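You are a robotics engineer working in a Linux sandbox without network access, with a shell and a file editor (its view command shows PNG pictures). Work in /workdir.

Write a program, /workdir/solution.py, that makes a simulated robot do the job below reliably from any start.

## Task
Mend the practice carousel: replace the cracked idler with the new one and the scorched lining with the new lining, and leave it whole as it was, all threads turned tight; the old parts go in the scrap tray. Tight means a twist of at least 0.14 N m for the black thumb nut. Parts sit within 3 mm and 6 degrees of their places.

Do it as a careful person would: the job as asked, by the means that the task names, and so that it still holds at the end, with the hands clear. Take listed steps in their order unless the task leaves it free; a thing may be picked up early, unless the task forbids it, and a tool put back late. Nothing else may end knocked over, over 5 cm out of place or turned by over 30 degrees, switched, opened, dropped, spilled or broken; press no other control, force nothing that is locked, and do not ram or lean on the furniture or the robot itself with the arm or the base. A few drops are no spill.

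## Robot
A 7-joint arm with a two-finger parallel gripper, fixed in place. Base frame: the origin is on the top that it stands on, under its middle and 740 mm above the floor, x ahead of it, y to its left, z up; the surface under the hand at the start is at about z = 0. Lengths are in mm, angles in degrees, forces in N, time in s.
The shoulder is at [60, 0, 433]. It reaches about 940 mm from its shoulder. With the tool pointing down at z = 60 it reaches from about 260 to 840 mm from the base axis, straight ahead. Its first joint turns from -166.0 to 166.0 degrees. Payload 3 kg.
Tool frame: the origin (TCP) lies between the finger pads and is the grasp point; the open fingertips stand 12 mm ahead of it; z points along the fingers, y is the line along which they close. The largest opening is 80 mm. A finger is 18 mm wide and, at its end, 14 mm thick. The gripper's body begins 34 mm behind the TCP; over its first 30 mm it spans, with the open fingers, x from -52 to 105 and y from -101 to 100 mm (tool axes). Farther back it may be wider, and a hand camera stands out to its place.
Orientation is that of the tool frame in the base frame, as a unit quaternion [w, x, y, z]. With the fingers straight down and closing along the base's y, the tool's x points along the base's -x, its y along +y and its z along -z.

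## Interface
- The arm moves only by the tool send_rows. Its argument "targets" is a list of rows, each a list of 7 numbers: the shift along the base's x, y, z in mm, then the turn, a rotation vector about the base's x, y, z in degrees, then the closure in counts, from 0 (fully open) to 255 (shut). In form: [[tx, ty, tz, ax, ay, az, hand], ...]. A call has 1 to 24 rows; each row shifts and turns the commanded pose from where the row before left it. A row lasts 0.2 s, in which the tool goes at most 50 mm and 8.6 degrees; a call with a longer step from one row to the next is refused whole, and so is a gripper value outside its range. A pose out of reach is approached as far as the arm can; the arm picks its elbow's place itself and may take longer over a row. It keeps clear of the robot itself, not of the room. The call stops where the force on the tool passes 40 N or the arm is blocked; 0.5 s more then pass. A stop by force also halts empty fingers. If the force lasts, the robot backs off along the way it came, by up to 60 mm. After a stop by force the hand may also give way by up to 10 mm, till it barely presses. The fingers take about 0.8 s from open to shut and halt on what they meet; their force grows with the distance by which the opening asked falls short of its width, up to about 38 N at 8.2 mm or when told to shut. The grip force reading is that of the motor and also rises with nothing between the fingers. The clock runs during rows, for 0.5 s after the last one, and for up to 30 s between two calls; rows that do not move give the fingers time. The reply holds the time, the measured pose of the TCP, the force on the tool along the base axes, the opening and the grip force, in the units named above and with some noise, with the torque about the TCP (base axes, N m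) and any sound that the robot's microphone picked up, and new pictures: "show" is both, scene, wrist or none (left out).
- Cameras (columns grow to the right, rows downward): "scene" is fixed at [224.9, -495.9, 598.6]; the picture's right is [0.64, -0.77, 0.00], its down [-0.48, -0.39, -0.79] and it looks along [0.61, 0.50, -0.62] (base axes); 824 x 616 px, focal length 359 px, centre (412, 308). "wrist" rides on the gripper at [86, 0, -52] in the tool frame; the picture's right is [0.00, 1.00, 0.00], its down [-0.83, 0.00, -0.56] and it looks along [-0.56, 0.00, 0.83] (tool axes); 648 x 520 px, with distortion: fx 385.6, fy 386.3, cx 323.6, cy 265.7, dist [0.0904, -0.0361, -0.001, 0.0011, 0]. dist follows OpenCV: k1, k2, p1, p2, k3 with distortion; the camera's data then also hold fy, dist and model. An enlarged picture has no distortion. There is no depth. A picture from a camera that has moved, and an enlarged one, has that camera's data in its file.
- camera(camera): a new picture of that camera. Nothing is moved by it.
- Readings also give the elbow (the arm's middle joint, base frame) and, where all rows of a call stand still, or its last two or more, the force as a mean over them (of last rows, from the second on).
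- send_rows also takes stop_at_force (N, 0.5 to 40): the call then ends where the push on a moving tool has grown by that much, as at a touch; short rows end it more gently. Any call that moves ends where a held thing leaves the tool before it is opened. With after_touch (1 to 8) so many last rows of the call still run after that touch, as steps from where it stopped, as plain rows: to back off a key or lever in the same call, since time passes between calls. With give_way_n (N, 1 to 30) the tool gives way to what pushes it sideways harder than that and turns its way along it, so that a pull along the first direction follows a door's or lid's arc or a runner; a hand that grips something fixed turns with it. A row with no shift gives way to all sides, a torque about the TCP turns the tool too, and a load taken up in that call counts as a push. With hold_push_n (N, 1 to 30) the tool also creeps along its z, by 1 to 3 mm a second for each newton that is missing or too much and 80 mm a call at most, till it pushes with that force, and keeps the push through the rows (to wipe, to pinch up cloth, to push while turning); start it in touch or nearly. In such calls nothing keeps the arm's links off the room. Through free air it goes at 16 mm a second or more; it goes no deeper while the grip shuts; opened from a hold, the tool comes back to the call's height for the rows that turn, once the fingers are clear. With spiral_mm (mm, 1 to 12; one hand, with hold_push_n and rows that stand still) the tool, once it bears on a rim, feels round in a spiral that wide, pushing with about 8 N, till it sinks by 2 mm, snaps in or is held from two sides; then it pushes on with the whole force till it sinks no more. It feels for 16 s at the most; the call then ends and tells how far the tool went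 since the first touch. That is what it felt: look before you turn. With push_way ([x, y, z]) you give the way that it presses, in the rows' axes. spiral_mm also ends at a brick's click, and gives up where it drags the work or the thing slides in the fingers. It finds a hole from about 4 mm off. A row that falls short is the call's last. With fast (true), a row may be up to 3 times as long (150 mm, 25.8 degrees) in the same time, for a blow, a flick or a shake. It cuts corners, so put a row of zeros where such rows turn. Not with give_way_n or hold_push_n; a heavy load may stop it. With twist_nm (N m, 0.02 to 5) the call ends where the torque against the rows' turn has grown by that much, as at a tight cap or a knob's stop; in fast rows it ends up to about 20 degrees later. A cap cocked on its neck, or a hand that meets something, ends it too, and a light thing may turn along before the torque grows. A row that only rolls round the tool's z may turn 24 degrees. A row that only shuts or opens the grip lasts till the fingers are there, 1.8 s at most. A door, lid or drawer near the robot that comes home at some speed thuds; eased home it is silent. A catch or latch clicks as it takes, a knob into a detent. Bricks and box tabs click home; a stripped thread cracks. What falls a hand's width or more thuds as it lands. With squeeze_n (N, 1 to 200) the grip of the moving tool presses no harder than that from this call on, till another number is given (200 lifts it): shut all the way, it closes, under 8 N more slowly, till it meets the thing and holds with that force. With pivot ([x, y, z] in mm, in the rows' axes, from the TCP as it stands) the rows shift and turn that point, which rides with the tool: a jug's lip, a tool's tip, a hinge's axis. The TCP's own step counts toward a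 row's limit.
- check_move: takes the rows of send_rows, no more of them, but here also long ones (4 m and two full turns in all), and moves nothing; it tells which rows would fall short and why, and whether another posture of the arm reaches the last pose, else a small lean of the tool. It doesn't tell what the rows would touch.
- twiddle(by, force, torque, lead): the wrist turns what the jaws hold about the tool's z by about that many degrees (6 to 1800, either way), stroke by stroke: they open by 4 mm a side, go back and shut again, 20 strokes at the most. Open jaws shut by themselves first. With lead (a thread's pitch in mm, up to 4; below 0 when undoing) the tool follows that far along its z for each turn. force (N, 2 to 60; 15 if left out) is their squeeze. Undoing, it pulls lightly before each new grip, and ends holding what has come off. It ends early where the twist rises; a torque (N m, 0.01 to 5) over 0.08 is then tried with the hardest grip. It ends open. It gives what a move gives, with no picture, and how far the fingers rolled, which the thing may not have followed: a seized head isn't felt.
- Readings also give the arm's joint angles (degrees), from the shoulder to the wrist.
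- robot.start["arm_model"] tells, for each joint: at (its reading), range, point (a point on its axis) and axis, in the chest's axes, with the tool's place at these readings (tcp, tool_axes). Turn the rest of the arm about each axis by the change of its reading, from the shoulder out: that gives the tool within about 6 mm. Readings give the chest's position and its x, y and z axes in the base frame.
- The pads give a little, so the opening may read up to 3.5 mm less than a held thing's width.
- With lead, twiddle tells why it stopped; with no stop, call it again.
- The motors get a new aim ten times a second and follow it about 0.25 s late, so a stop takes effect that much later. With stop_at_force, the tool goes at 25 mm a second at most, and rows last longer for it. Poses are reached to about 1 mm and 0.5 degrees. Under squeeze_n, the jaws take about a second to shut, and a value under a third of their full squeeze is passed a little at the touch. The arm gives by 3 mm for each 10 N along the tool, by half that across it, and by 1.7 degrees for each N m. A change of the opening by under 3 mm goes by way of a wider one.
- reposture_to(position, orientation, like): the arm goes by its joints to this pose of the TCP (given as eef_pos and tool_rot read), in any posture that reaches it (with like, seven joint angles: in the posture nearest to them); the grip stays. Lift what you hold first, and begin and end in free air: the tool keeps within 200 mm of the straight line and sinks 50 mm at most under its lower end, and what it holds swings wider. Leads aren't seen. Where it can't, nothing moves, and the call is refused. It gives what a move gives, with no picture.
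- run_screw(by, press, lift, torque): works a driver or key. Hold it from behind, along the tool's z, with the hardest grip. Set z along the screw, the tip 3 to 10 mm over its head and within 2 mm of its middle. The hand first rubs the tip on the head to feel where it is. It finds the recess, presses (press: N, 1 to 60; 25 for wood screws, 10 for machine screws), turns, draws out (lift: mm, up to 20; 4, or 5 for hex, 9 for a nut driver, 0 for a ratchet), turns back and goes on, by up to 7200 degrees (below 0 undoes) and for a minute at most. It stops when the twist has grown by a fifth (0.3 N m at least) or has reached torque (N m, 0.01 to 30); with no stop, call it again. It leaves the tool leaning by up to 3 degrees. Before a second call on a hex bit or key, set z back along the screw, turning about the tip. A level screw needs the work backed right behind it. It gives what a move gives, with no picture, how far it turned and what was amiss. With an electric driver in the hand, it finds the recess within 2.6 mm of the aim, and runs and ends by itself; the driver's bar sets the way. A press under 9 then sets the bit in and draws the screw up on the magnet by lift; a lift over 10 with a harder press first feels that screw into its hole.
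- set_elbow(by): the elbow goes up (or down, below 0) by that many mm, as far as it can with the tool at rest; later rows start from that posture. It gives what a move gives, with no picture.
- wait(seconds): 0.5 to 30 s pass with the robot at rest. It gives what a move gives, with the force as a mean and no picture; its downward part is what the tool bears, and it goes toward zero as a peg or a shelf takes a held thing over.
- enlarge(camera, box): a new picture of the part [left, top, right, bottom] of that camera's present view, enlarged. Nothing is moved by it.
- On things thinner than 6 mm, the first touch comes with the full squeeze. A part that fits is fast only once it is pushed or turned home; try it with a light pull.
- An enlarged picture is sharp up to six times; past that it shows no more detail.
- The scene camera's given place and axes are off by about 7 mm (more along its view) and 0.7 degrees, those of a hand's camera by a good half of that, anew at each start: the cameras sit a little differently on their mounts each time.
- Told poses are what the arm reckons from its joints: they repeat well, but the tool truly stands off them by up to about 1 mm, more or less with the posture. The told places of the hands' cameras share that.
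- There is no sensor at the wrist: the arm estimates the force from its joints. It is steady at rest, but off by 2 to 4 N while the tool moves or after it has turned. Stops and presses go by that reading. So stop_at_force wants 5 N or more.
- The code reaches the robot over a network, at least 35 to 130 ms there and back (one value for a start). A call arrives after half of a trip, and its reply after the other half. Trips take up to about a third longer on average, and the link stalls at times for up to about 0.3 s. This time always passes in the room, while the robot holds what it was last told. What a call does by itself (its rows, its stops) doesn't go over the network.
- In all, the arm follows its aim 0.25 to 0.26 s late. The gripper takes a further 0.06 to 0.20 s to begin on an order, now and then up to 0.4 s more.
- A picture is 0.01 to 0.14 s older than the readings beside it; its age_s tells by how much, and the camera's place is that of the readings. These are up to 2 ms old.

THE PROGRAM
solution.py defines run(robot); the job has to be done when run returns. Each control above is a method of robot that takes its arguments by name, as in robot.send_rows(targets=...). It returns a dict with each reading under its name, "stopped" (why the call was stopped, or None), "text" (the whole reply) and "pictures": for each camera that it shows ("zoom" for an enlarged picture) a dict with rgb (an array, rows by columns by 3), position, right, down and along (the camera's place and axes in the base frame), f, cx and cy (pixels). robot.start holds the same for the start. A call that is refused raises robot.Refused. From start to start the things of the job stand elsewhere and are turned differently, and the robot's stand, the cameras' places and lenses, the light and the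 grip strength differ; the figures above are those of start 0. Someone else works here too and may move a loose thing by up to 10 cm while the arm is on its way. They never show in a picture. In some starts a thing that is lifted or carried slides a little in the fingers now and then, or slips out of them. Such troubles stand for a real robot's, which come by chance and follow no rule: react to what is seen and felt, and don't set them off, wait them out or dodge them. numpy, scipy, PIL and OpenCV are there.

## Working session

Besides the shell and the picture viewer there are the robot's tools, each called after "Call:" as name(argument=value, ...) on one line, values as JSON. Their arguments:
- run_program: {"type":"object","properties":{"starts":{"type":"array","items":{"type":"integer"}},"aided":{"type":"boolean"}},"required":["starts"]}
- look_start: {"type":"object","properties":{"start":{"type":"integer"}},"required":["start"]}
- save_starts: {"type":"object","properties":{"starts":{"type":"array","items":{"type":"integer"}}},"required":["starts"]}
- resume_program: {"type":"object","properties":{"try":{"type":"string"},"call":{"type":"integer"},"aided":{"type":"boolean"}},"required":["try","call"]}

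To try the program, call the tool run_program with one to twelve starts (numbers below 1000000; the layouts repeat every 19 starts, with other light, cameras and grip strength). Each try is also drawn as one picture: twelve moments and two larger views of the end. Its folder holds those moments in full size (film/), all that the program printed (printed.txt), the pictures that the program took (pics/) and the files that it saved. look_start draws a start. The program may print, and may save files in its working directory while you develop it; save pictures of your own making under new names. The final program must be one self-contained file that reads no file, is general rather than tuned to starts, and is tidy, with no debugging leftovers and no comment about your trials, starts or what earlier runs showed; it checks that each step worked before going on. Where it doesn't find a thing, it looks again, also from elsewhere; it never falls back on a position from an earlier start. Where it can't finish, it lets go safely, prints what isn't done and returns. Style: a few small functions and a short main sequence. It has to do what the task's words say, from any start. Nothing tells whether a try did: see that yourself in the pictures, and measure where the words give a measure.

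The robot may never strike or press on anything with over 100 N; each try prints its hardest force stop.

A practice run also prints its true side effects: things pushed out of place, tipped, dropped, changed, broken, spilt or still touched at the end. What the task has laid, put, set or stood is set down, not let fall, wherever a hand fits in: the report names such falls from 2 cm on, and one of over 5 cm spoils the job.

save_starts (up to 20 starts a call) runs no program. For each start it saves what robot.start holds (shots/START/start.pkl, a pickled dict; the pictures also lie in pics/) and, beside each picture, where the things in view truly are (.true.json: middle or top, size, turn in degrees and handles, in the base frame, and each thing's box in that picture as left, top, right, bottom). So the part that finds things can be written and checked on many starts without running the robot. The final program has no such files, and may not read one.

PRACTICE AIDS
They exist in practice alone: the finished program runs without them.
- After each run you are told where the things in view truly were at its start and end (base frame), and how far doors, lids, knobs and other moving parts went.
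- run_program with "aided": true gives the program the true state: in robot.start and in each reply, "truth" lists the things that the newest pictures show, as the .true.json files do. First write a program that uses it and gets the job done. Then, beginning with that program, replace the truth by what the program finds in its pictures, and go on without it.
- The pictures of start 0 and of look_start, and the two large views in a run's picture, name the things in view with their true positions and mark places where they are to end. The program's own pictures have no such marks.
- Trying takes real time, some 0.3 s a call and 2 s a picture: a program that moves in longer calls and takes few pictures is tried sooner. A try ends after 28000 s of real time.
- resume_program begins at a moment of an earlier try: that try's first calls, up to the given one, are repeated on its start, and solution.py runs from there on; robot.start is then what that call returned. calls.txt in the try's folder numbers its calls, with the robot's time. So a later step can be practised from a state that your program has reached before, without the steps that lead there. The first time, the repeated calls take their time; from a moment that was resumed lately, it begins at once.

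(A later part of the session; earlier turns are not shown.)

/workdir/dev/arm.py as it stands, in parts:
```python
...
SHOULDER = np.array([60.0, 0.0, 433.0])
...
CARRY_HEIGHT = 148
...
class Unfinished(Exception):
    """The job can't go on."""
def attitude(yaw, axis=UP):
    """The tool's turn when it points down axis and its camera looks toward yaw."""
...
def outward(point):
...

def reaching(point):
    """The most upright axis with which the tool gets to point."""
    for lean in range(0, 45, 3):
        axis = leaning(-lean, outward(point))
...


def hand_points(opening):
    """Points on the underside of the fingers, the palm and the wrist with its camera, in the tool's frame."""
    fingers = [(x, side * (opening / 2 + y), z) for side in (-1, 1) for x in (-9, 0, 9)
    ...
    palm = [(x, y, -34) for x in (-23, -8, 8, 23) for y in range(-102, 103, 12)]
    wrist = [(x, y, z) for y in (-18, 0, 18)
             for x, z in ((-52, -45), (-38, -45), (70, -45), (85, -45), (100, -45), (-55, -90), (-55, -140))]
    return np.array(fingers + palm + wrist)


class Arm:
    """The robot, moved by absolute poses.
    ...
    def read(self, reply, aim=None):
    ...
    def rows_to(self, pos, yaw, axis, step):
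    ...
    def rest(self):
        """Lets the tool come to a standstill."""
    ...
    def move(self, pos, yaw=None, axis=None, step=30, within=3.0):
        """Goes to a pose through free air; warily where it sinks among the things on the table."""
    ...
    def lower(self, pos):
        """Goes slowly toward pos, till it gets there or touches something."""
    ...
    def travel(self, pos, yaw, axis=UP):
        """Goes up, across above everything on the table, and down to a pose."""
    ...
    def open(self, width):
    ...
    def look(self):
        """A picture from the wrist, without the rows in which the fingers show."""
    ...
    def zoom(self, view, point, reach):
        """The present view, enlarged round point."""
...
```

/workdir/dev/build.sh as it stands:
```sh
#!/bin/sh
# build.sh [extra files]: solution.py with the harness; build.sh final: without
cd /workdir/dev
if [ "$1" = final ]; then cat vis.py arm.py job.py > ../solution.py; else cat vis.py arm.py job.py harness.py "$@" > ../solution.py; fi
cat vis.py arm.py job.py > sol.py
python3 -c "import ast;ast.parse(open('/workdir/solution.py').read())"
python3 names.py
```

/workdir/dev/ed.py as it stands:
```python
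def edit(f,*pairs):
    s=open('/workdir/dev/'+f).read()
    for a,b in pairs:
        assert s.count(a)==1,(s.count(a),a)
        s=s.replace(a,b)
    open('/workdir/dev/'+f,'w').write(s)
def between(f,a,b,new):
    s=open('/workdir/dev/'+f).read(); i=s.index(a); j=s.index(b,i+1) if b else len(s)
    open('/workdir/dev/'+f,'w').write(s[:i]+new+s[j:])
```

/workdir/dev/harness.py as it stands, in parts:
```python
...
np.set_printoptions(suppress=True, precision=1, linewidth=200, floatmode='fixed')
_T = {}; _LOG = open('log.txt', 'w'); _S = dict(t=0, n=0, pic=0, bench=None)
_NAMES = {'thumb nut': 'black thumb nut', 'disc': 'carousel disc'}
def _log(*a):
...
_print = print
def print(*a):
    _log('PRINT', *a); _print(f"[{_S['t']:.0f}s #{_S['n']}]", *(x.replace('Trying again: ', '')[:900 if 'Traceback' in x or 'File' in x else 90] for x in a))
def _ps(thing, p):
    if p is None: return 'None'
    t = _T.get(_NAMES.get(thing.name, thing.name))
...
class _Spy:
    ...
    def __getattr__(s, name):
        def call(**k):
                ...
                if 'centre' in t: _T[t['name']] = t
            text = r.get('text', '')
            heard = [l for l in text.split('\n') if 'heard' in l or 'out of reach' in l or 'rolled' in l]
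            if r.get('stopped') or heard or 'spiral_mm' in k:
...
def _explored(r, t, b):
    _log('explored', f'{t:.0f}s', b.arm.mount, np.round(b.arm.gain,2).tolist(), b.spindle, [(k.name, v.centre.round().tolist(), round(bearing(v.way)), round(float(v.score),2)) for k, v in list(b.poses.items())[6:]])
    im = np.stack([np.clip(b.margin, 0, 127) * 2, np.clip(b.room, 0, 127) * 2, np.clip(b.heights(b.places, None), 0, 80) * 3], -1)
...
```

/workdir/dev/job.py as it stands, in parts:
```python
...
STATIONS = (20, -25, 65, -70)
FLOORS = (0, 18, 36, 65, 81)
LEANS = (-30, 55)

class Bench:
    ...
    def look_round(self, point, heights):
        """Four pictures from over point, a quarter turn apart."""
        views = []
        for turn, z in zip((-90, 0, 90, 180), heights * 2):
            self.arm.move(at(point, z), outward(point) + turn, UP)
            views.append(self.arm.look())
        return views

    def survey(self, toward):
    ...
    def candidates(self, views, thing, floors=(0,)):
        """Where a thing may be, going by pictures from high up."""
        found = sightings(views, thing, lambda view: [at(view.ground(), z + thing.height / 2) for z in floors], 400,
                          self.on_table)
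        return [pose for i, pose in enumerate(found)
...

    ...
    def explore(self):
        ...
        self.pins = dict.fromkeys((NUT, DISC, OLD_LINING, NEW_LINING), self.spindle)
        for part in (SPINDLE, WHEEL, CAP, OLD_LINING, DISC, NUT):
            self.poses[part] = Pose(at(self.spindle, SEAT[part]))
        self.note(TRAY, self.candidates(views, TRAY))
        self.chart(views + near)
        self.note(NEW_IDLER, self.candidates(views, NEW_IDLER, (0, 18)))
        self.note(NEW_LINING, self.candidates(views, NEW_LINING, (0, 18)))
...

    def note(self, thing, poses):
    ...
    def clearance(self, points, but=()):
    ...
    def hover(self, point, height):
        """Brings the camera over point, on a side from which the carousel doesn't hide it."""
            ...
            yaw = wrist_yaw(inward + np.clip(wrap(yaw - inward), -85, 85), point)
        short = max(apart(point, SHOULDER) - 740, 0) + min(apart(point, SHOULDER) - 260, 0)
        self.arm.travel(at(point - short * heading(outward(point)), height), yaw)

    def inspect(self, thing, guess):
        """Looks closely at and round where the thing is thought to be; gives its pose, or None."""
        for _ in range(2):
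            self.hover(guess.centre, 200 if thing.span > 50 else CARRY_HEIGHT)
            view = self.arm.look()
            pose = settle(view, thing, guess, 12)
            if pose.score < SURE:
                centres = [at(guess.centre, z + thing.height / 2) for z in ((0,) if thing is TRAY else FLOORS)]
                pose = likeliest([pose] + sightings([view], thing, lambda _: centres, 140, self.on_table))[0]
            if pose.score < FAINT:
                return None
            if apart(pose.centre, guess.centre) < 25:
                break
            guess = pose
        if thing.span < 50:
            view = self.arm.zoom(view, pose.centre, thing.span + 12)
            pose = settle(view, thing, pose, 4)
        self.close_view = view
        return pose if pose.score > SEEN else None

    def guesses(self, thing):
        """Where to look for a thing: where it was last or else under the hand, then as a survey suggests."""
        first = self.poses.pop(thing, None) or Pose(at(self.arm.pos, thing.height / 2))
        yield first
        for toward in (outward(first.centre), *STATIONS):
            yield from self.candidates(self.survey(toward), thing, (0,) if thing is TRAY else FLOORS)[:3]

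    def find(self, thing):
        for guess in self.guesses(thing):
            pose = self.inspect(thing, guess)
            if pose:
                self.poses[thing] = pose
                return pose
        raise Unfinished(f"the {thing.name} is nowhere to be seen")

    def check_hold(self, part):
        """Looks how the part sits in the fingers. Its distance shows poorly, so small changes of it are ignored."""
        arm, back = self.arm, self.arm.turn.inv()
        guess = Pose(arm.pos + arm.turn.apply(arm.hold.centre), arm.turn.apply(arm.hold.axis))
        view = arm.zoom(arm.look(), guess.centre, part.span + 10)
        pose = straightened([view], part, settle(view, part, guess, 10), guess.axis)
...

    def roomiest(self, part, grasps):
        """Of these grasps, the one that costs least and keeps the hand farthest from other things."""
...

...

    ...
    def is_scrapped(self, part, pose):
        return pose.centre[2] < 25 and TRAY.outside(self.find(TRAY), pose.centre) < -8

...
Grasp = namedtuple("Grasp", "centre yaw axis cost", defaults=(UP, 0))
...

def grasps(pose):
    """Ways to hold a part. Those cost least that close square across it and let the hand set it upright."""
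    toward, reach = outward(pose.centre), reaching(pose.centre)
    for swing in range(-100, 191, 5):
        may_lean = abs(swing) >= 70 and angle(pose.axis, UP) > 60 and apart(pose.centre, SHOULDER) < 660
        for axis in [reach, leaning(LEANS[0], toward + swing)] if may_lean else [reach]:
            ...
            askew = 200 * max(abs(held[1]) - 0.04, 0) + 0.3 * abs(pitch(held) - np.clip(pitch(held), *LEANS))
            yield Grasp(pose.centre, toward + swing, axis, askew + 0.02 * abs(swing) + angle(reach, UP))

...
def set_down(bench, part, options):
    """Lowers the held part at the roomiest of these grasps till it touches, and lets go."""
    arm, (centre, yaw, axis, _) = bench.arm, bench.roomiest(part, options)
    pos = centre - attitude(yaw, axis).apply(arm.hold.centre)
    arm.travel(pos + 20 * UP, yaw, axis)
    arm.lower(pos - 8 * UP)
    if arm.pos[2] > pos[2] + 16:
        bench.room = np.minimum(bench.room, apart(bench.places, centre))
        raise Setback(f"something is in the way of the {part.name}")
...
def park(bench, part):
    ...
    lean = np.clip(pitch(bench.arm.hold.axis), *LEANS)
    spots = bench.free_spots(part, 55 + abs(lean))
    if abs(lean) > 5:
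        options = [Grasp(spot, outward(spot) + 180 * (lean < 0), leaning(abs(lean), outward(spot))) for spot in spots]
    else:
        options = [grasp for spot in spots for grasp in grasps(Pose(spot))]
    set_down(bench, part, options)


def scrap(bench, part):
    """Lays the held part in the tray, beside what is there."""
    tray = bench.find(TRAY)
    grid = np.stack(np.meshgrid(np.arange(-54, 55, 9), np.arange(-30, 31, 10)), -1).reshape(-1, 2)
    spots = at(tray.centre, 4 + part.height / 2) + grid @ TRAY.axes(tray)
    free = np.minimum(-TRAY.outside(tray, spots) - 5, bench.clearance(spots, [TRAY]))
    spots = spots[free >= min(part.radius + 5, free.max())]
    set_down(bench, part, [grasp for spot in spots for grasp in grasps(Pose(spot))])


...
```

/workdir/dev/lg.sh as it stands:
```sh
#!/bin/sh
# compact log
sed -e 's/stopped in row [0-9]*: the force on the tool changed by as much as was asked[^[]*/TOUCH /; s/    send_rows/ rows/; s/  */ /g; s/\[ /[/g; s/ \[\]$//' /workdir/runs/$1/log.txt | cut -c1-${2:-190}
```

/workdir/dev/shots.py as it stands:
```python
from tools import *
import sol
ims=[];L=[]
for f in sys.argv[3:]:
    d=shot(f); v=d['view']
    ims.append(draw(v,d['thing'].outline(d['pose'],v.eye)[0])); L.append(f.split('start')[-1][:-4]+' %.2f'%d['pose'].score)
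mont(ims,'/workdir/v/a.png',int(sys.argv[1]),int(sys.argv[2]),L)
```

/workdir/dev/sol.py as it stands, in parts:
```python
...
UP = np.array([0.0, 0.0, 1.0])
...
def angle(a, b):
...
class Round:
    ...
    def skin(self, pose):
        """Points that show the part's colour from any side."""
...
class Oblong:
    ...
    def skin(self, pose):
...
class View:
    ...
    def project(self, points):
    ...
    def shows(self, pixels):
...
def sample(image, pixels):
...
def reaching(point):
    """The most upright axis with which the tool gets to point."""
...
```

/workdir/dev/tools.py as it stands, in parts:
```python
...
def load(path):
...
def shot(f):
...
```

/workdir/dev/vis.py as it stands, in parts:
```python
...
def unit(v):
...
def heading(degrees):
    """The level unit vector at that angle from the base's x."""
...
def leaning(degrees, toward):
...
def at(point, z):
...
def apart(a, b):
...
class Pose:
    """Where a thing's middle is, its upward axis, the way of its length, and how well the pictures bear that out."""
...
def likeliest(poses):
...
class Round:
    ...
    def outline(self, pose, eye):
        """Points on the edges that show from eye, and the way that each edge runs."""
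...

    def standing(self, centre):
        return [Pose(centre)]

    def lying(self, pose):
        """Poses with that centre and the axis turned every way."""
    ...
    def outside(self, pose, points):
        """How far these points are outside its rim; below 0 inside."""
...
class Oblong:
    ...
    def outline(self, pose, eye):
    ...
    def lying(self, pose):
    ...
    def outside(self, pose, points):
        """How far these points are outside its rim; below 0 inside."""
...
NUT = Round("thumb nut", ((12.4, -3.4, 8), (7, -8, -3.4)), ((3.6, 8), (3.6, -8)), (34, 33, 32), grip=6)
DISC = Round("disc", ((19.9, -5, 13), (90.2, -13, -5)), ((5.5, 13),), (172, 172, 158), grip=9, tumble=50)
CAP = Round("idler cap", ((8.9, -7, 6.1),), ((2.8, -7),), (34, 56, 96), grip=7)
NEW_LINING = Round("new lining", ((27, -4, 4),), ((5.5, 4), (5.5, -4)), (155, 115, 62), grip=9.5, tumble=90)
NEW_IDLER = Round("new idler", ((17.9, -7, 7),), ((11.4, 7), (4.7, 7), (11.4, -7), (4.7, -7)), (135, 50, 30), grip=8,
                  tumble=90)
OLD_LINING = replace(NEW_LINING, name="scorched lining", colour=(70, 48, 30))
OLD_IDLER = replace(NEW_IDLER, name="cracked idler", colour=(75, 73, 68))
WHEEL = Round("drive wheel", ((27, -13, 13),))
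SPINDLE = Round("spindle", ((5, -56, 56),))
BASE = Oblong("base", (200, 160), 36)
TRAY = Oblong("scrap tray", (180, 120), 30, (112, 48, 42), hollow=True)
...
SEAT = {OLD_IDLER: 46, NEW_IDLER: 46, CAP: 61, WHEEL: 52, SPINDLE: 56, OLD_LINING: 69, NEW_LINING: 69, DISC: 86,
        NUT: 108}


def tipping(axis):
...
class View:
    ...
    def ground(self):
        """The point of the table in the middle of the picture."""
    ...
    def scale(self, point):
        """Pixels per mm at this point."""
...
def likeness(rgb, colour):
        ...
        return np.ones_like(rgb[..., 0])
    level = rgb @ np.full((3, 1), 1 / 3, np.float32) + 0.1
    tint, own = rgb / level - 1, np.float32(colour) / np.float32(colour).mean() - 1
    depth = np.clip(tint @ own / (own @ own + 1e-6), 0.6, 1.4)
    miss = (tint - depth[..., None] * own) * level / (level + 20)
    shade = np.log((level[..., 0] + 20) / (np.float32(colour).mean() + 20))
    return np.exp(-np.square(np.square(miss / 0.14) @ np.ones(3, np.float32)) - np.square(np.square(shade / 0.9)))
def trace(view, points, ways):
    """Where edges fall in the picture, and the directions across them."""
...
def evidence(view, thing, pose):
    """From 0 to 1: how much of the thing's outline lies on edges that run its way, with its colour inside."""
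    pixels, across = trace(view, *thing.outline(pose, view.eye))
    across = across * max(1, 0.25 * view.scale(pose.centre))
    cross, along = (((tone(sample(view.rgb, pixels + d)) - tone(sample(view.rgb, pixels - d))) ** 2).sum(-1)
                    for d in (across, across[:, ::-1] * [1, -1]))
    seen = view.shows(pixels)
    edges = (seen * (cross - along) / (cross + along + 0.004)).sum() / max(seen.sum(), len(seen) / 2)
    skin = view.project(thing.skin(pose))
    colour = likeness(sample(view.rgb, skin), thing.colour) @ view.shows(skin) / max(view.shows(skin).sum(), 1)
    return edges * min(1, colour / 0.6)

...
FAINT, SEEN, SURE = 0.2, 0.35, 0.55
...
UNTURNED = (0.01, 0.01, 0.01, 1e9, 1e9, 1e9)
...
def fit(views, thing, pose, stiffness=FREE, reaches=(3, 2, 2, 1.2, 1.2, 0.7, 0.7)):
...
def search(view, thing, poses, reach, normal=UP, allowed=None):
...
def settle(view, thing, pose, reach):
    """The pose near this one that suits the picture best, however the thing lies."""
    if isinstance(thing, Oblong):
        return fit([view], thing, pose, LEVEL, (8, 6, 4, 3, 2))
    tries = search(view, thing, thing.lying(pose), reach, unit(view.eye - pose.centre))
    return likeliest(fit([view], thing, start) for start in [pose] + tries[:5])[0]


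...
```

```bash
cd /workdir/dev && ./lg.sh 022_start1 170 | grep -E "scorched lining|held idler" | head -12; echo; ./lg.sh 022_start12 170 | grep -E "scorched lining|tray" | head -10 | tail -7; echo; ./lg.sh 022_start13 170 | grep -E "scorched lining|new idler" | sed -n 6,22p; for s in 0 1 3 5 9 12 13 14 16 17 18 27; do ./lg.sh 022_start$s 200 | grep -E "held (idler|thumb)" | cut -d' ' -f2- | sed "s/^/$s /"; done
```

```text
 382.1 #111 inspect scorched lining [401.4 130.1 69.0] -> [674.7 58.7 25.9] tilt 28.0 sc 0.53 | err [274.7 -71.3 -43.1] ttilt 0 6.7s
 382.1 #111 roomiest scorched lining [674.7 58.7 25.9] 0 0 0.1 0.0s
 394.9 #118 PRINT Trying again: the scorched lining is no longer where it was.
 400.9 #123 inspect scorched lining [674.7 58.7 25.9] -> [684.8 53.7 21.8] tilt 0.4 sc 0.91 | err [284.8 -76.3 -47.2] ttilt 0 0.9s
 405.5 #127 roomiest scorched lining [684.8 53.7 21.8] 5 0 0.0 0.1s
 422.3 #139 straddle scorched lining [684.8 53.2 22.2] tilt 0.0 sc 0.45 | err [284.8 -76.8 -46.8] ttilt 0 tcp [685.1 53.7 32.2]
 424.7 #141 grip scorched lining [685.2 53.6 32.4] 52.7 39.6 [-8.0 55.0 12.0 101.0 -22.0 27.0 14.0]
 433.2 #147 roomiest scorched lining [644.4 209.1 8.0] 45 0 0.5 1.2s
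 447.4 #152 SCRAP scorched lining [645.0 210.2 18.3] hold [0.3 -0.5 10.0]
 452.9 #157 inspect scorched lining [644.4 209.1 8.0] -> [645.0 209.3 7.7] tilt 0.3 sc 0.96 | err [245.0 79.3 -61.3] ttilt 0 1.0s
 660.5 #306 held idler cap was [-0.2 0.1 7.4] now [9.6 0.7 1.9] seen [9.6 0.7 1.9] [436.4 130.9 146.6] tilt 92.8 sc 0.54 | err [-8.6 0.9 5.6] ttilt 0
 825.6 #384 held idler cap was [0.1 -0.3 7.2] now [0.1 -0.3 10.3] seen [0.1 -0.3 10.2] [447.0 130.0 137.7] tilt 178.9 sc 0.72 | err [1.0 -0.0 -0.3] ttilt 180

 401.3 #126 straddle scorched lining [399.8 180.6 68.2] tilt 0.0 sc 0.68 | err [-0.2 0.6 -0.8] ttilt 0 tcp [399.7 180.2 78.4]
 403.9 #128 grip scorched lining [399.7 180.2 78.4] 52.9 44.2 [20.0 29.0 1.0 151.0 -29.0 0.0 52.0]
 412.8 #134 inspect scrap tray [668.6 260.5 15.0] -> [668.5 259.7 15.0] tilt 0.0 sc 0.95 | err [-1.5 -0.3 -0.0] ttilt 0 0.0s
 412.8 #134 roomiest scorched lining [641.5 259.9 8.0] 39 0 0.3 1.1s
 426.2 #138 SCRAP scorched lining [642.2 258.9 16.7] hold [-0.2 0.3 10.2]
 438.2 #148 inspect scorched lining [641.5 259.9 8.0] -> [575.8 253.0 106.1] tilt 50.9 sc 0.69 | err [-67.2 -7.0 98.1] ttilt 0 3.9s
 438.2 #148 roomiest scorched lining [575.8 253.0 106.1] 86 0 7.5 0.0s

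 431.0 #144 SCRAP scorched lining [694.5 260.1 16.7] hold [1.0 0.1 8.9]
 441.8 #152 inspect scorched lining [692.2 260.4 8.0] -> [560.4 269.3 34.3] tilt 89.7 sc 0.46 | err [-133.6 9.3 26.3] ttilt 0 6.2s
 441.8 #152 roomiest scorched lining [560.4 269.3 34.3] 93 0 11.7 0.0s
 452.3 #159 PRINT Trying again: the scorched lining is no longer where it was.
 462.6 #168 inspect scorched lining [560.4 269.3 34.3] -> [462.8 360.5 67.2] tilt 39.6 sc 0.39 | err [-231.2 100.5 59.2] ttilt 0 6.3s
 462.6 #168 roomiest scorched lining [462.8 360.5 67.2] 122 0 82.8 0.0s
 469.8 #174 PRINT Trying again: the scorched lining is no longer where it was.
 479.3 #183 inspect scorched lining [462.8 360.5 67.2] -> [651.8 487.8 101.2] tilt 42.5 sc 0.46 | err [-42.2 227.8 93.2] ttilt 0 6.6s
 479.3 #183 roomiest scorched lining [651.8 487.8 101.2] 89 0 4.8 0.0s
 486.7 #189 PRINT Trying again: the scorched lining is no longer where it was.
 496.8 #196 inspect scorched lining [651.8 487.8 101.2] -> [691.2 262.2 6.2] tilt 21.9 sc 0.75 | err [-2.8 2.2 -1.8] ttilt 0 6.6s
 617.1 #279 inspect new idler [672.0 100.1 9.7] -> [672.7 100.2 12.4] tilt 19.1 sc 0.97 | err [-0.3 0.2 -0.6] ttilt 19 1.1s
 617.1 #279 roomiest new idler [672.7 100.2 12.4] -71 0 1.6 0.0s
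 629.5 #286 PRINT Trying again: the new idler is no longer where it was.
 642.2 #294 inspect new idler [672.7 100.2 12.4] -> [641.3 143.2 7.0] tilt 0.1 sc 0.98 | err [-0.7 -0.8 -0.0] ttilt 0 4.2s
 642.2 #294 roomiest new idler [641.3 143.2 7.0] 14 0 0.0 0.0s
 661.1 #307 straddle new idler [641.3 143.1 7.1] tilt 0.0 sc 0.97 | err [-0.7 -0.9 0.1] ttilt 0 tcp [641.7 143.2 14.7]
1 660.5 #306 held idler cap was [-0.2 0.1 7.4] now [9.6 0.7 1.9] seen [9.6 0.7 1.9] [436.4 130.9 146.6] tilt 92.8 sc 0.54 | err [-8.6 0.9 5.6] ttilt 0
1 825.6 #384 held idler cap was [0.1 -0.3 7.2] now [0.1 -0.3 10.3] seen [0.1 -0.3 10.2] [447.0 130.0 137.7] tilt 178.9 sc 0.72 | err [1.0 -0.0 -0.3] ttilt 180
3 681.5 #328 held idler cap was [-0.1 0.4 7.5] now [-0.1 -0.8 7.1] seen [0.3 -0.9 6.8] [393.3 228.8 141.4] tilt 0.2 sc 0.56 | err [-1.7 -0.2 1.4] ttilt 0
3 856.4 #463 held thumb nut was [0.2 0.2 6.2] now [0.2 -0.6 5.9] seen [-0.5 -0.6 6.3] [347.9 228.6 141.4] tilt 0.2 sc 0.52 | err [-1.1 -0.4 -0.6] ttilt 0
5 637.1 #305 held idler cap was [-0.2 -0.4 6.8] now [-0.2 -0.9 6.8] seen [1.1 -0.9 5.9] [544.0 279.7 141.7] tilt 0.6 sc 0.51 | err [-1.0 0.7 0.7] ttilt 1
5 796.8 #427 held thumb nut was [0.0 -0.5 7.0] now [0.0 -1.2 7.0] seen [-0.9 -1.1 7.6] [500.7 279.7 140.7] tilt 0.3 sc 0.49 | err [0.7 0.7 -1.3] ttilt 0
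13 723.7 #355 held idler cap was [0.5 -0.0 6.7] now [0.5 -0.5 6.5] seen [1.1 -0.5 6.1] [493.1 179.3 141.8] tilt 0.4 sc 0.41 | err [-1.9 -0.7 0.8] ttilt 0
13 902.9 #494 held thumb nut was [0.5 0.1 6.8] now [0.5 -0.6 6.4] seen [0.5 -0.6 6.5] [448.9 179.0 142.7] tilt 0.3 sc 0.40 | err [-0.1 0.0 -0.3] ttilt 0
14 612.2 #280 held idler cap was [0.3 -0.1 6.9] now [0.3 -0.3 6.6] seen [-0.3 -0.3 7.0] [545.6 179.6 141.3] tilt 0.3 sc 0.51 | err [0.6 -0.4 0.3] ttilt 0
14 777.5 #404 held thumb nut was [-0.1 0.0 6.5] now [-0.1 -0.6 6.7] seen [-1.1 -0.6 7.4] [500.8 179.0 141.1] tilt 0.5 sc 0.46 | err [1.8 -1.0 -0.9] ttilt 0
16 652.6 #295 held idler cap was [-0.3 0.2 7.9] now [-0.3 -0.6 8.2] seen [0.7 -0.5 7.5] [493.4 279.2 140.8] tilt 0.2 sc 0.39 | err [-1.6 -0.8 0.8] ttilt 0
16 815.0 #414 held thumb nut was [-0.3 -0.3 7.2] now [3.6 -0.7 5.3] seen [3.6 -0.7 5.3] [445.0 277.7 143.8] tilt 2.3 sc 0.46 | err [-5.0 -0.3 1.8] ttilt 1
17 616.9 #278 held idler cap was [-0.0 -0.0 7.1] now [-0.0 -0.7 6.8] seen [1.0 -0.8 6.1] [594.8 278.1 142.0] tilt 0.4 sc 0.47 | err [-0.2 -0.9 1.0] ttilt 0
17 797.7 #421 held thumb nut was [-0.2 -0.3 6.5] now [3.8 -1.8 3.9] seen [3.8 -1.8 3.9] [545.6 276.3 144.4] tilt 2.6 sc 0.48 | err [-4.4 -1.7 2.4] ttilt 1
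17 867.0 #457 held thumb nut was [-0.1 -0.5 6.4] now [-0.1 -1.3 6.1] seen [1.2 -1.4 5.2] [549.1 277.1 143.5] tilt 2.0 sc 0.40 | err [-1.9 -1.9 1.5] ttilt 0
18 608.7 #275 held idler cap was [-0.2 -0.2 7.4] now [-0.2 -1.1 7.0] seen [-1.1 -1.1 7.6] [495.8 278.2 140.6] tilt 0.4 sc 0.56 | err [-1.2 -0.8 0.6] ttilt 0
18 779.4 #407 held thumb nut was [-0.1 -0.0 6.9] now [3.7 -1.1 4.3] seen [3.8 -1.1 4.3] [445.4 277.3 143.6] tilt 3.2 sc 0.52 | err [-5.6 -0.7 2.6] ttilt 0
27 648.7 #305 held idler cap was [-0.0 -0.0 7.6] now [-0.0 1.7 9.2] seen [1.6 1.6 8.1] [493.6 283.1 140.6] tilt 177.1 sc 0.54 | err [-0.4 2.1 -0.4] ttilt 0
27 749.2 #366 held idler cap was [0.4 0.8 6.9] now [0.4 1.6 8.1] seen [2.4 1.6 6.7] [492.8 283.1 140.6] tilt 178.3 sc 0.50 | err [-0.2 2.1 0.6] ttilt 0
```

```bash
cd /workdir/dev && R=../runs/022_start; python3 shots.py 4 440 ${R}1/*_306_held* ${R}27/*_305_held* ${R}16/*_295_held* ${R}18/*_407_held* ${R}17/*_421_held* ${R}3/*_463_held* ${R}1/*_384_held* $(ls ${R}27/*inspect_idler_cap* | tail -1) ${R}12/*_148_insp* ${R}13/*_196_insp* ${R}1/*_111_insp* $(ls ${R}13/*inspect_scorched* | head -1); ls ${R}1/pics | grep -E "wrist.png|zoom.*png" | sed -n 14,30p | tr '\n' ' '; grep -n -E "camera|enlarge" ${R}1/calls.txt | sed -n 12,28p | tr '\n' ' '
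```

```text
059_wrist.png 060_zoom.png 065_wrist.png 066_zoom.png 090_wrist.png 091_zoom.png 095_wrist.png 100_wrist.png 101_zoom.png 122_wrist.png 125_wrist.png 129_wrist.png 130_zoom.png 137_wrist.png 138_zoom.png 142_wrist.png 143_zoom.png 46:46 67.2 s camera 49:49 101.2 s camera 50:50 101.9 s enlarge 54:54 108.0 s camera 55:55 108.2 s enlarge 74:74 324.5 s camera 75:75 325.4 s enlarge 79:79 330.0 s camera 83:83 335.9 s camera 84:84 336.0 s enlarge 103:103 371.4 s camera 106:106 375.9 s camera 110:110 382.2 s camera 111:111 385.6 s enlarge 117:117 395.1 s camera 118:118 395.2 s enlarge 122:122 401.0 s camera 
```

View /workdir/v/a.png

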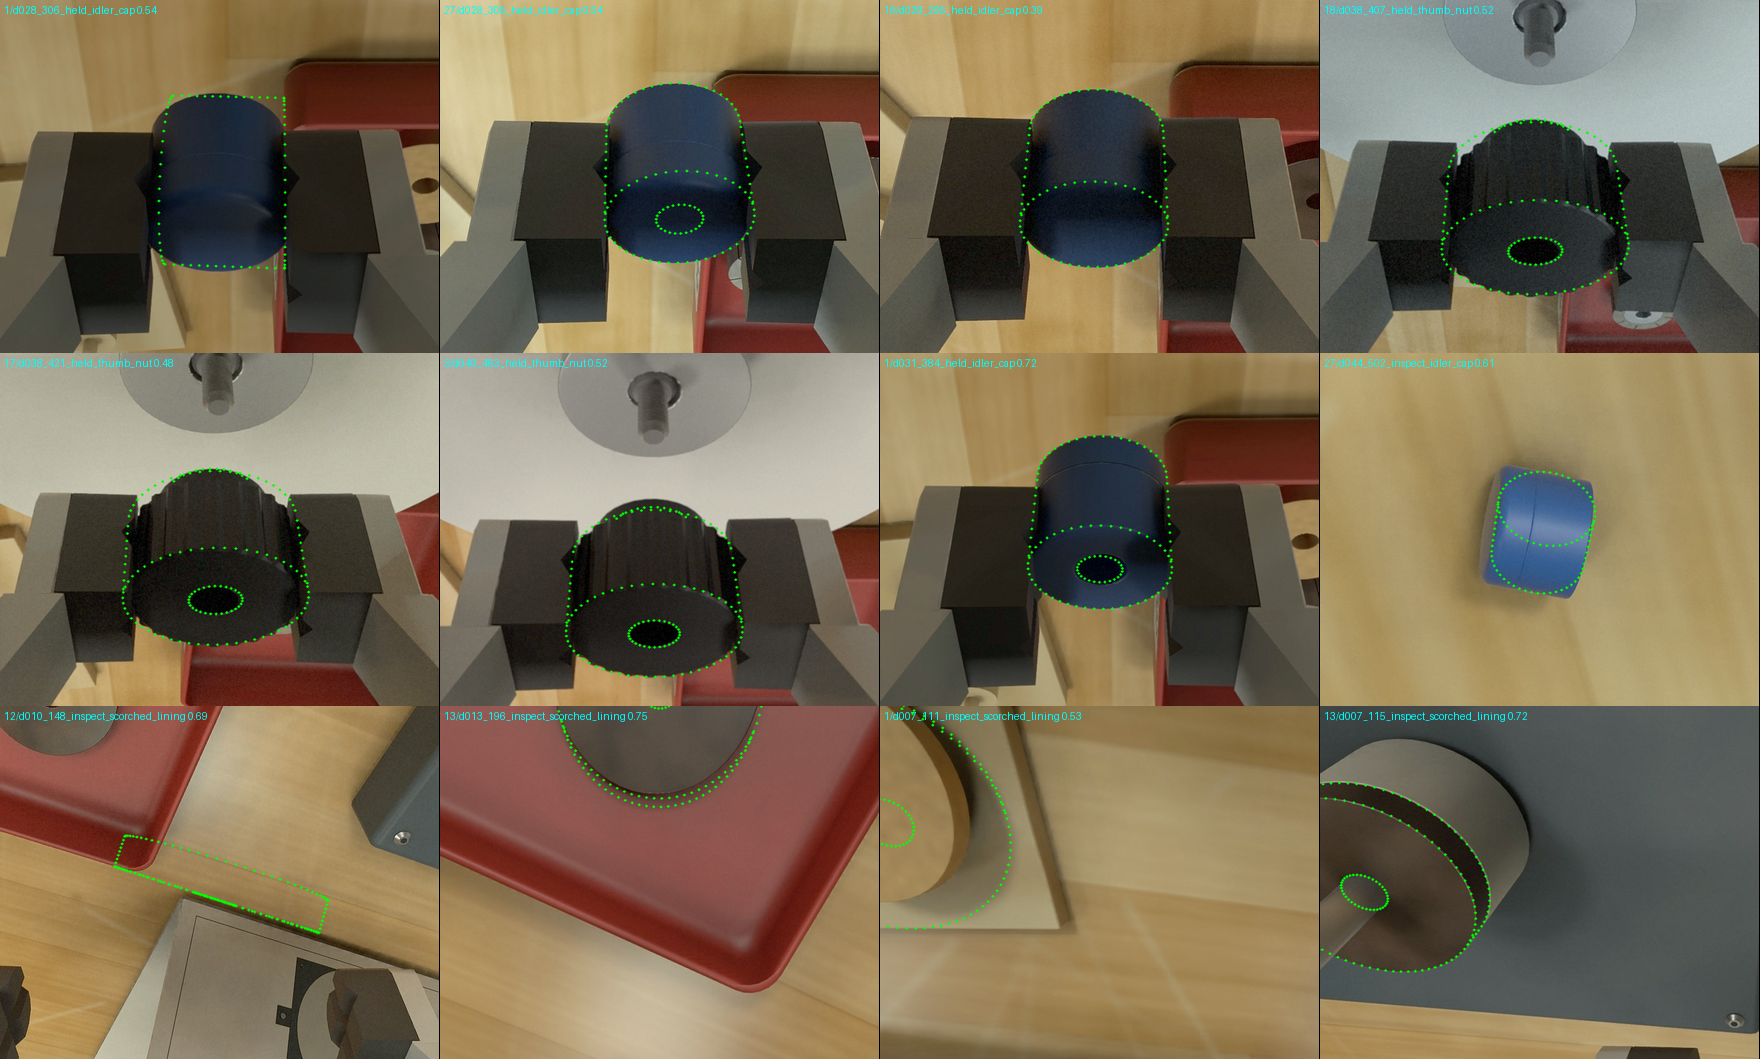

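```bash
cd /workdir/dev && ./lg.sh 022_start3 150 | grep -B1 "passed its"; ls ../runs/022_start1/pics | sed -n 100,106p; cat > t15.py <<'E'
from tools import *
from sol import *
import collections
print([(r,round(angle(reaching(np.array([60+r,0,17.])),UP))) for r in range(740,900,10)])
C=collections.defaultdict(list)
for f in sorted(glob.glob('../runs/02[12]_*/d*.pkl')):
    if 'held' in f: continue
    d=shot(f); th=d['thing']; t=d['true']
    if not t or np.linalg.norm(d['pose'].centre-t['centre'])>6: continue
    v=d['view']; p=v.project(th.skin(d['pose'])); s=sample(v.rgb,p)[v.shows(p)]
    if len(s): C[th].append(np.median(s,0))
for th,c in C.items():
    c=np.array(c); c=c[np.argsort(c.mean(1))]
    print(th.name,len(c),th.colour,[tuple(int(y) for y in x) for x in c[np.linspace(0,len(c)-1,9).astype(int)]])
E
python3 t15.py
```

```text
 473.2 #186 roomiest idler cap [464.2 -50.5 7.0] -7 0 0.0 0.6s
 486.0 #190 rows [463.7 -49.6 15.0] w 16.5 F [-0.8, 1.5, -1.2] stopped in row 13: the force on the tool passed its limit at 40 N (the readings are fro
247_wrist.png
256_wrist.json
256_wrist.png
257_zoom.json
257_zoom.png
262_wrist.json
262_wrist.png
[(740, 0), (750, 0), (760, 3), (770, 6), (780, 9), (790, 12), (800, 18), (810, 21), (820, 27), (830, 42), (840, 42), (850, 42), (860, 42), (870, 42), (880, 42), (890, 42)]
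thumb nut 81 (34, 33, 32) [(4, 4, 3), (13, 13, 12), (18, 17, 13), (18, 19, 19), (18, 23, 23), (23, 24, 23), (26, 27, 27), (39, 41, 39), (49, 54, 56)]
disc 63 (172, 172, 158) [(139, 138, 126), (151, 150, 139), (157, 156, 143), (162, 162, 148), (165, 165, 151), (172, 171, 158), (175, 175, 160), (182, 182, 168), (198, 199, 182)]
scorched lining 36 (70, 48, 30) [(37, 30, 22), (41, 32, 24), (44, 35, 28), (45, 38, 31), (45, 39, 32), (51, 42, 33), (52, 43, 35), (59, 52, 45), (75, 70, 62)]
scrap tray 99 (112, 48, 42) [(81, 36, 31), (94, 39, 34), (97, 41, 35), (95, 45, 38), (99, 44, 38), (100, 47, 41), (102, 48, 42), (110, 49, 44), (118, 55, 48)]
idler cap 70 (34, 56, 96) [(19, 22, 25), (30, 51, 88), (32, 56, 95), (36, 59, 98), (44, 63, 99), (50, 68, 104), (53, 71, 105), (55, 74, 112), (57, 81, 125)]
cracked idler 86 (75, 73, 68) [(65, 60, 50), (73, 69, 59), (77, 72, 60), (82, 76, 64), (88, 82, 69), (96, 89, 75), (99, 92, 77), (105, 97, 82), (116, 109, 91)]
new idler 39 (135, 50, 30) [(91, 30, 13), (124, 40, 20), (136, 48, 23), (135, 50, 28), (138, 51, 29), (140, 52, 30), (145, 55, 33), (152, 56, 32), (169, 56, 32)]
new lining 24 (155, 115, 62) [(87, 63, 33), (93, 70, 38), (114, 83, 46), (118, 86, 53), (125, 92, 51), (125, 95, 55), (138, 103, 56), (143, 108, 59), (156, 117, 65)]
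```

```bash
cd /workdir/dev && python3 - <<'E'
from ed import *
edit('vis.py',
("""    level = rgb @ np.full((3, 1), 1 / 3, np.float32) + 0.1
    tint, own = rgb / level - 1, np.float32(colour) / np.float32(colour).mean() - 1
    depth = np.clip(tint @ own / (own @ own + 1e-6), 0.6, 1.4)
    miss = (tint - depth[..., None] * own) * level / (level + 20)
""","""    level = rgb @ np.full((3, 1), 1 / 3, np.float32)
    tint, own = rgb - level, np.float32(colour) - np.float32(colour).mean()
    depth = np.clip(tint @ own / (own @ own + 1e-6), 0.5, 1.5)
    miss = (tint - depth[..., None] * own) / (level + 20)
"""),
("(34, 33, 32)","(24, 24, 23)"),("(34, 56, 96)","(40, 62, 100)"),("(155, 115, 62)","(130, 96, 53)"),("(135, 50, 30)","(138, 51, 29)"),
("(70, 48, 30)","(47, 39, 31)"),("(75, 73, 68)","(85, 80, 68)"),("(112, 48, 42)","(104, 47, 40)"),
("""    pixels, across = trace(view, *thing.outline(pose, view.eye))
    across = across * max(1, 0.25 * view.scale(pose.centre))
""","""    pixels, across = trace(view, *thing.outline(pose, view.eye))
    rarity = 1 / np.square(np.square(across @ across.T)).sum(1)
    across = across * max(1, 0.25 * view.scale(pose.centre))
"""),
("""    seen = view.shows(pixels)
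    edges = (seen * (cross - along) / (cross + along + 0.004)).sum() / max(seen.sum(), len(seen) / 2)
""","""    weight = rarity * view.shows(pixels)
    edges = weight @ ((cross - along) / (cross + along + 0.004)) / max(weight.sum(), 0.7 * rarity.sum())
"""),
("    return edges * min(1, colour / 0.6)","    return edges * min(1, 0.45 + colour)"),
('''    def standing(self, centre):
        return [Pose(centre)]
''','''    def rest(self, axis):
        """How high its middle is over what bears it."""
        return max(radius * np.hypot(*axis[:2]) - z * axis[2] for radius, *ends in self.drums for z in ends)

    def standing(self, centre):
        return [Pose(centre)]
'''),
("""    tries = search(view, thing, thing.lying(pose), reach, unit(view.eye - pose.centre))
    return likeliest(fit([view], thing, start) for start in [pose] + tries[:5])[0]
""","""    ray = unit(view.eye - pose.centre)
    pose = replace(pose, centre=pose.centre + ray / ray[2] * max(thing.rest(pose.axis) - pose.centre[2], 0))
    fits = [fit([view], thing, start) for start in [pose] + search(view, thing, thing.lying(pose), reach, ray)[:6]]
    return max(fits, key=lambda fitted: max(fitted.score - FAINT, 0) ** 1.5 * len(thing.outline(fitted, view.eye)[0]))
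"""),
('''    """The pose near this one that suits the picture best, however the thing lies."""''',
 '''    """The pose near this one that accounts for the most edges in the picture, however the thing lies."""'''))
edit('arm.py',("range(0, 45, 3)","range(0, 37, 3)"),("< 700:","< 705:"),
("""    wrist = [(x, y, z) for y in (-18, 0, 18)
             for x, z in ((-52, -45), (-38, -45), (70, -45), (85, -45), (100, -45), (-55, -90), (-55, -140))]
    return np.array(fingers + palm + wrist)
""","""    camera = [(x, y, -45) for x in (-52, -38, 70, 85, 100) for y in (-18, 0, 18)]
    wrist = [60 * heading(toward) + z * UP for toward in range(0, 360, 45) for z in (-100, -160, -220, -280)]
    return np.array(fingers + palm + camera + wrist)
"""),
("""Points on the underside of the fingers, the palm and the wrist with its camera,""","""Points on the fingers, the palm, the camera and the wrist,"""))
between('job.py','    def inspect(','    def roomiest(','''    def inspect(self, thing, guess):
        """Looks closely at where the thing is thought to be."""
        self.hover(guess.centre, 200 if thing.span > 50 else CARRY_HEIGHT)
        self.close_view = self.arm.look()
        pose = settle(self.close_view, thing, guess, 25)
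        if thing.span > 50 or pose.score < FAINT:
            return pose
        self.close_view = self.arm.zoom(self.close_view, pose.centre, thing.span + 12)
        return settle(self.close_view, thing, pose, 5)

    def guesses(self, thing, first):
        """Where to look for a thing: at the first guess, then as ever wider views suggest."""
        floors = (0,) if thing is TRAY else FLOORS
        yield first
        yield from self.candidates([self.arm.look()], thing, floors)[:1]
        yield from self.candidates(self.look_round(within_reach(first.centre), (260, 260)), thing, floors)[:2]
        for toward in STATIONS:
            yield from self.candidates(self.survey(toward), thing, floors)[:3]

    def find(self, thing):
        """The thing's pose. Away from where it was left it has to show clearly, or else better than anywhere else."""
        left, doubtful = self.poses.pop(thing, None), []
        for guess in self.guesses(thing, left or Pose(at(self.arm.pos, thing.height / 2))):
            pose = self.inspect(thing, guess)
            if pose.score > (SEEN if left and apart(pose.centre, left.centre) < 5 else SURE):
                break
            doubtful.append(pose)
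        else:
            pose = self.inspect(thing, likeliest(doubtful)[0])
        if pose.score < SEEN:
            raise Unfinished(f"the {thing.name} is nowhere to be seen")
        self.poses[thing] = pose
        return pose

    def check_hold(self, part):
        """Looks whether the part has slid along the fingers, and notes where it now sits."""
        arm, back = self.arm, self.arm.turn.inv()
        guess = Pose(arm.pos + arm.turn.apply(arm.hold.centre), arm.turn.apply(arm.hold.axis))
        view = arm.zoom(arm.look(), guess.centre, part.span + 10)
        pose = likeliest(fit([view], part, replace(guess, centre=guess.centre + slide * UP), UNTURNED)
                         for slide in range(-10, 7, 2))[0]
        centre, ray = back.apply(pose.centre - arm.pos), back.apply(unit(pose.centre - view.eye))
        if pose.score > SEEN:
            arm.hold.centre = centre + ray * (arm.hold.centre[0] - centre[0]) / ray[0]
        return pose

    def free_spots(self, part):
        """Places for a part with their costs: the best are bare all round, near the carousel and in easy reach."""
        free = np.min([self.room, self.margin - (10 if part is DISC else 50), self.clearance(self.places)], axis=0)
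        cost = (np.maximum(part.span + 55 - free, 0) ** 2 / 60 + 0.03 * apart(self.places, self.spindle)
                + 0.2 * np.maximum(abs(apart(self.places, SHOULDER) - 520) - 130, 0) - 0.03 * self.margin.clip(0, 200))
        spots, cost = self.places[::4, ::4].reshape(-1, 3), cost[::4, ::4].ravel()
        return [(spots[i], cost[i]) for i in np.argsort(cost)[:60]]

''')
edit('job.py',
("""        found = sightings(views, thing, lambda view: [at(view.ground(), z + thing.height / 2) for z in floors], 400,
                          self.on_table)""","""        found = sightings(views, thing, lambda view: [at(view.ground(), z + thing.height / 2) for z in floors],
                          views[0].eye[2], self.on_table)"""),
('"""Where a thing may be, going by pictures from high up."""','"""Where in these pictures a thing may be, on any of these floors; the likeliest first."""'),
("LEANS = (-30, 55)","LEANS = (-30, 50)"),
("""        short = max(apart(point, SHOULDER) - 740, 0) + min(apart(point, SHOULDER) - 260, 0)
        self.arm.travel(at(point - short * heading(outward(point)), height), yaw)
""","""        self.arm.travel(at(within_reach(point), height), yaw)
"""),
("""        views = []
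        for turn, z in zip((-90, 0, 90, 180), heights * 2):
            self.arm.move(at(point, z), outward(point) + turn, UP)
""","""        views = []
        for turn, z in zip((-90, 0, 90, 180), heights * 2):
            self.arm.travel(at(point, z), outward(point) + turn)
"""),
("        for part in (SPINDLE, WHEEL, CAP, OLD_LINING, DISC, NUT):\n            self.poses[part] = Pose(at(self.spindle, SEAT[part]))\n",
 "        self.poses = {part: Pose(at(self.spindle, SEAT[part])) for part in (SPINDLE, WHEEL, OLD_LINING, DISC, NUT)}\n"),
("""        self.note(NEW_IDLER, self""","""        self.poses[CAP] = Pose(at(self.spindle + IDLER_OFFSET * self.poses[BASE].way, SEAT[CAP]))
        self.note(NEW_IDLER, self"""),
("""def grasps(pose):""","""def grasps(pose, cost=0, pace=5):"""),
("""range(-100, 191, 5):
        may_lean = abs(swing) >= 70 and angle(pose.axis, UP) > 60 and apart(pose.centre, SHOULDER) < 660""","""range(-100, 191, pace):
        may_lean = abs(swing) >= 70 and angle(pose.axis, UP) > 60 and distance < 660"""),
("""    toward, reach = outward(pose.centre), reaching(pose.centre)
""","""    toward, distance, reach = outward(pose.centre), apart(pose.centre, SHOULDER), reaching(pose.centre)
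    cost = cost + (max(distance - 760, 0) / 12) ** 2
"""),
("askew + 0.02 * abs(swing) + angle(reach, UP))","cost + askew + 0.02 * abs(swing))"),
("""    pos = centre - attitude(yaw, axis).apply(arm.hold.centre)
    arm.travel(pos + 20 * UP, yaw, axis)
    arm.lower(pos - 8 * UP)
    if arm.pos[2] > pos[2] + 16:
""","""    offset, lie = attitude(yaw, axis).apply([arm.hold.centre, arm.hold.axis])
    pos = centre - offset + (part.rest(lie) - part.height / 2) * UP
    arm.travel(pos + 24 * UP, yaw, axis)
    arm.lower(pos - 10 * UP)
    if arm.pos[2] > pos[2] + 16:
"""),
("""    spots = bench.free_spots(part, 55 + abs(lean))
    if abs(lean) > 5:
        options = [Grasp(spot, outward(spot) + 180 * (lean < 0), leaning(abs(lean), outward(spot))) for spot in spots]
    else:
        options = [grasp for spot in spots for grasp in grasps(Pose(spot))]
    set_down(bench, part, options)
""","""    options = []
    for spot, cost in bench.free_spots(part):
        centre, toward = at(spot, part.height / 2), outward(spot)
        righting = Grasp(centre, toward + 180 * (lean < 0), leaning(abs(lean), toward), cost)
        options += [righting] if abs(lean) > 5 else grasps(Pose(centre), cost, 25)
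    set_down(bench, part, options)
"""),
('''    """Lays the held part in the tray, beside what is there."""''','''    """Lays the held part in the tray: beside what is there or, if that is too far to reach, on top of it."""'''),
("""    tray = bench.find(TRAY)
""","""    tray, options = bench.find(TRAY), []
"""),
("""    free = np.minimum(-TRAY.outside(tray, spots) - 5, bench.clearance(spots, [TRAY]))
    spots = spots[free >= min(part.radius + 5, free.max())]
    set_down(bench, part, [grasp for spot in spots for grasp in grasps(Pose(spot))])
""","""    for spot in spots[TRAY.outside(tray, spots) < -part.radius - 12]:
        gap = bench.clearance(spot, [TRAY])
        stacked = gap < part.radius + 4
        options += grasps(Pose(spot + stacked * OLD_LINING.height * UP), stacked * (gap + 45), 10)
    set_down(bench, part, options)
"""),
("return pose.centre[2] < 25 and TRAY","return pose.centre[2] < 28 and TRAY"),
)
edit('vis.py',("""        NUT: 108}
""","""        NUT: 108}
IDLER_OFFSET = WHEEL.radius + NEW_IDLER.radius
"""))
edit('arm.py',('''def reaching(point):''','''def within_reach(point):
    """The nearest point over which the upright tool can hover."""
    return at(SHOULDER + np.clip(apart(point, SHOULDER), 260, 740) * heading(outward(point)), point[2])


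def reaching(point):'''))
edit('harness.py',("""            text = r.get('text', '')
""","""            for cam, pic in r.get('pictures', {}).items():
                a = _S['bench'].arm
                pickle.dump(dict(n=_S['n'], cam=cam, png=cv2.imencode('.jpg', pic['rgb'], [1, 97])[1], pic={k: v for k, v in pic.items() if k != 'rgb'}, mount=a.mount, gain=a.gain,
                                 now=r.get('truth', []), truth=dict(_T), load=a.load and a.load.name, spindle=_S['bench'].spindle), _LOOKS); _LOOKS.flush()
            text = r.get('text', '')
"""),("_T = {};","_T = {}; _LOOKS = open('looks.bin', 'wb');"),
("    _log('explored'","    pickle.dump((b.places[0, 0], b.margin.astype(np.float16)), open('margin.bin', 'wb')); _log('explored'"),("list(b.poses.items())[6:]","list(b.poses.items())[5:]"),
("""def print(*a):
""","""def print(*a):
    _S['prints'] = _S.get('prints', 0) + 1
    if 'Trying' in a[0] and (_S['prints'] > 5 or _S.get('quiet')): return _log('PRINT', *a)
"""))
E
cat > inject.py <<'E'

# practice only: lets parts fall on the way, to exercise the recovery
_rng = np.random.default_rng()
_ODDS = {NUT: 0.6, CAP: 0.6, NEW_IDLER: 0.4, OLD_IDLER: 0.4, NEW_LINING: 0.4, OLD_LINING: 0.4, DISC: 0.25}
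_move = Arm.move; _drops = {}; _S['quiet'] = True
def _dropping(self, pos, yaw=None, axis=None, step=30, **k):
    if self.load and apart(pos, self.aim) > 80 and _S.get('armed') and _rng.random() < _ODDS[self.load]:
        rows = self.rows_to(pos, self.yaw if yaw is None else yaw, self.axis if axis is None else axis, step)[:18]
        n = int(_rng.integers(0, len(rows))); wide = int(255 * (1 - min(self.width + 25, 80) / 80))
        rows = rows[:n] + [r[:6] + [wide] for r in rows[n:n + 2]] + [[0] * 6 + [wide]] * 2 + [[0] * 6 + [255]] * 2
        _S['armed'] = False; _log('INJECT', self.load.name)
        self.read(self.robot.send_rows(targets=rows))
    if self.load and apart(pos, self.aim) > 80: _S['armed'] = False
    _move(self, pos, yaw, axis, step, **k)
Arm.move = _dropping
_persist = persist
def persist(*a):
    _S['armed'] = True; _persist(*a)
E
./build.sh
```

```text
unused: [] long: [] lines 995
```

Call:
run_program(starts=[0,1], aided=true)

```text
start 0: the program ran to its end; ended at 957 s after 432 calls; force stops 0; side effects: none; picture: runs/023_start0/film.png
truly, at the start (base frame, mm): new idler middle [702.0, -283.0, 7.0], turned 14.0 degrees; new lining middle [587.0, -318.0, 22.0], turned -30.0 degrees; carousel disc middle [622.0, -155.0, 86.0], turned -45.0 degrees; black thumb nut middle [622.0, -155.0, 108.0], turned -45.0 degrees; scrap tray top [870.0, -290.0, 4.0], turned -45.0 degrees
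truly, at the end (base frame, mm): carousel disc middle [623.0, -155.0, 86.0], turned -48.0 degrees; black thumb nut middle [622.0, -155.0, 108.0], turned 124.0 degrees; cracked idler middle [837.0, -258.0, 19.0], turned -19.0 degrees; scorched lining middle [837.0, -258.0, 8.0], turned -22.0 degrees; scrap tray top [867.0, -289.0, 4.0], turned -45.0 degrees; spares board middle [620.0, -337.0, 13.0], turned -30.0 degrees; leaflet middle [841.0, 35.0, 133.0], turned -48.0 degrees; scrap tray middle [867.0, -289.0, 15.0], turned -45.0 degrees
[953s #431] The carousel is mended.

start 1: the program ran to its end; ended at 984 s after 426 calls; force stops 0; side effects: none; picture: runs/023_start1/film.png
truly, at the start (base frame, mm): new idler middle [537.0, 106.0, 7.0], turned -77.0 degrees; new lining middle [684.0, 54.0, 22.0], turned 7.0 degrees; carousel disc middle [400.0, 130.0, 86.0], turned 0.0 degrees; black thumb nut middle [400.0, 130.0, 108.0], turned 0.0 degrees; scrap tray top [670.0, 210.0, 4.0], turned 0.0 degrees; leaflet middle [400.0, 403.0, 133.0], turned -5.0 degrees; scrap tray middle [670.0, 210.0, 15.0], turned 0.0 degrees
truly, at the end (base frame, mm): carousel disc middle [400.0, 130.0, 86.0], turned -1.0 degrees; black thumb nut middle [400.0, 130.0, 108.0], turned -173.0 degrees; cracked idler middle [696.0, 209.0, 11.0], turned 19.0 degrees; scorched lining middle [645.0, 209.0, 8.0], turned 40.0 degrees; scrap tray top [670.0, 210.0, 4.0], turned 0.0 degrees; leaflet middle [400.0, 403.0, 133.0], turned -5.0 degrees; scrap tray middle [670.0, 210.0, 15.0], turned 0.0 degrees; spares board middle [721.0, 58.0, 13.0], turned 7.0 degrees
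[980s #425] The carousel is mended.
```

```bash
cd /workdir/dev && ./build.sh inject.py
```

```text
unused: [] long: [] lines 995
```

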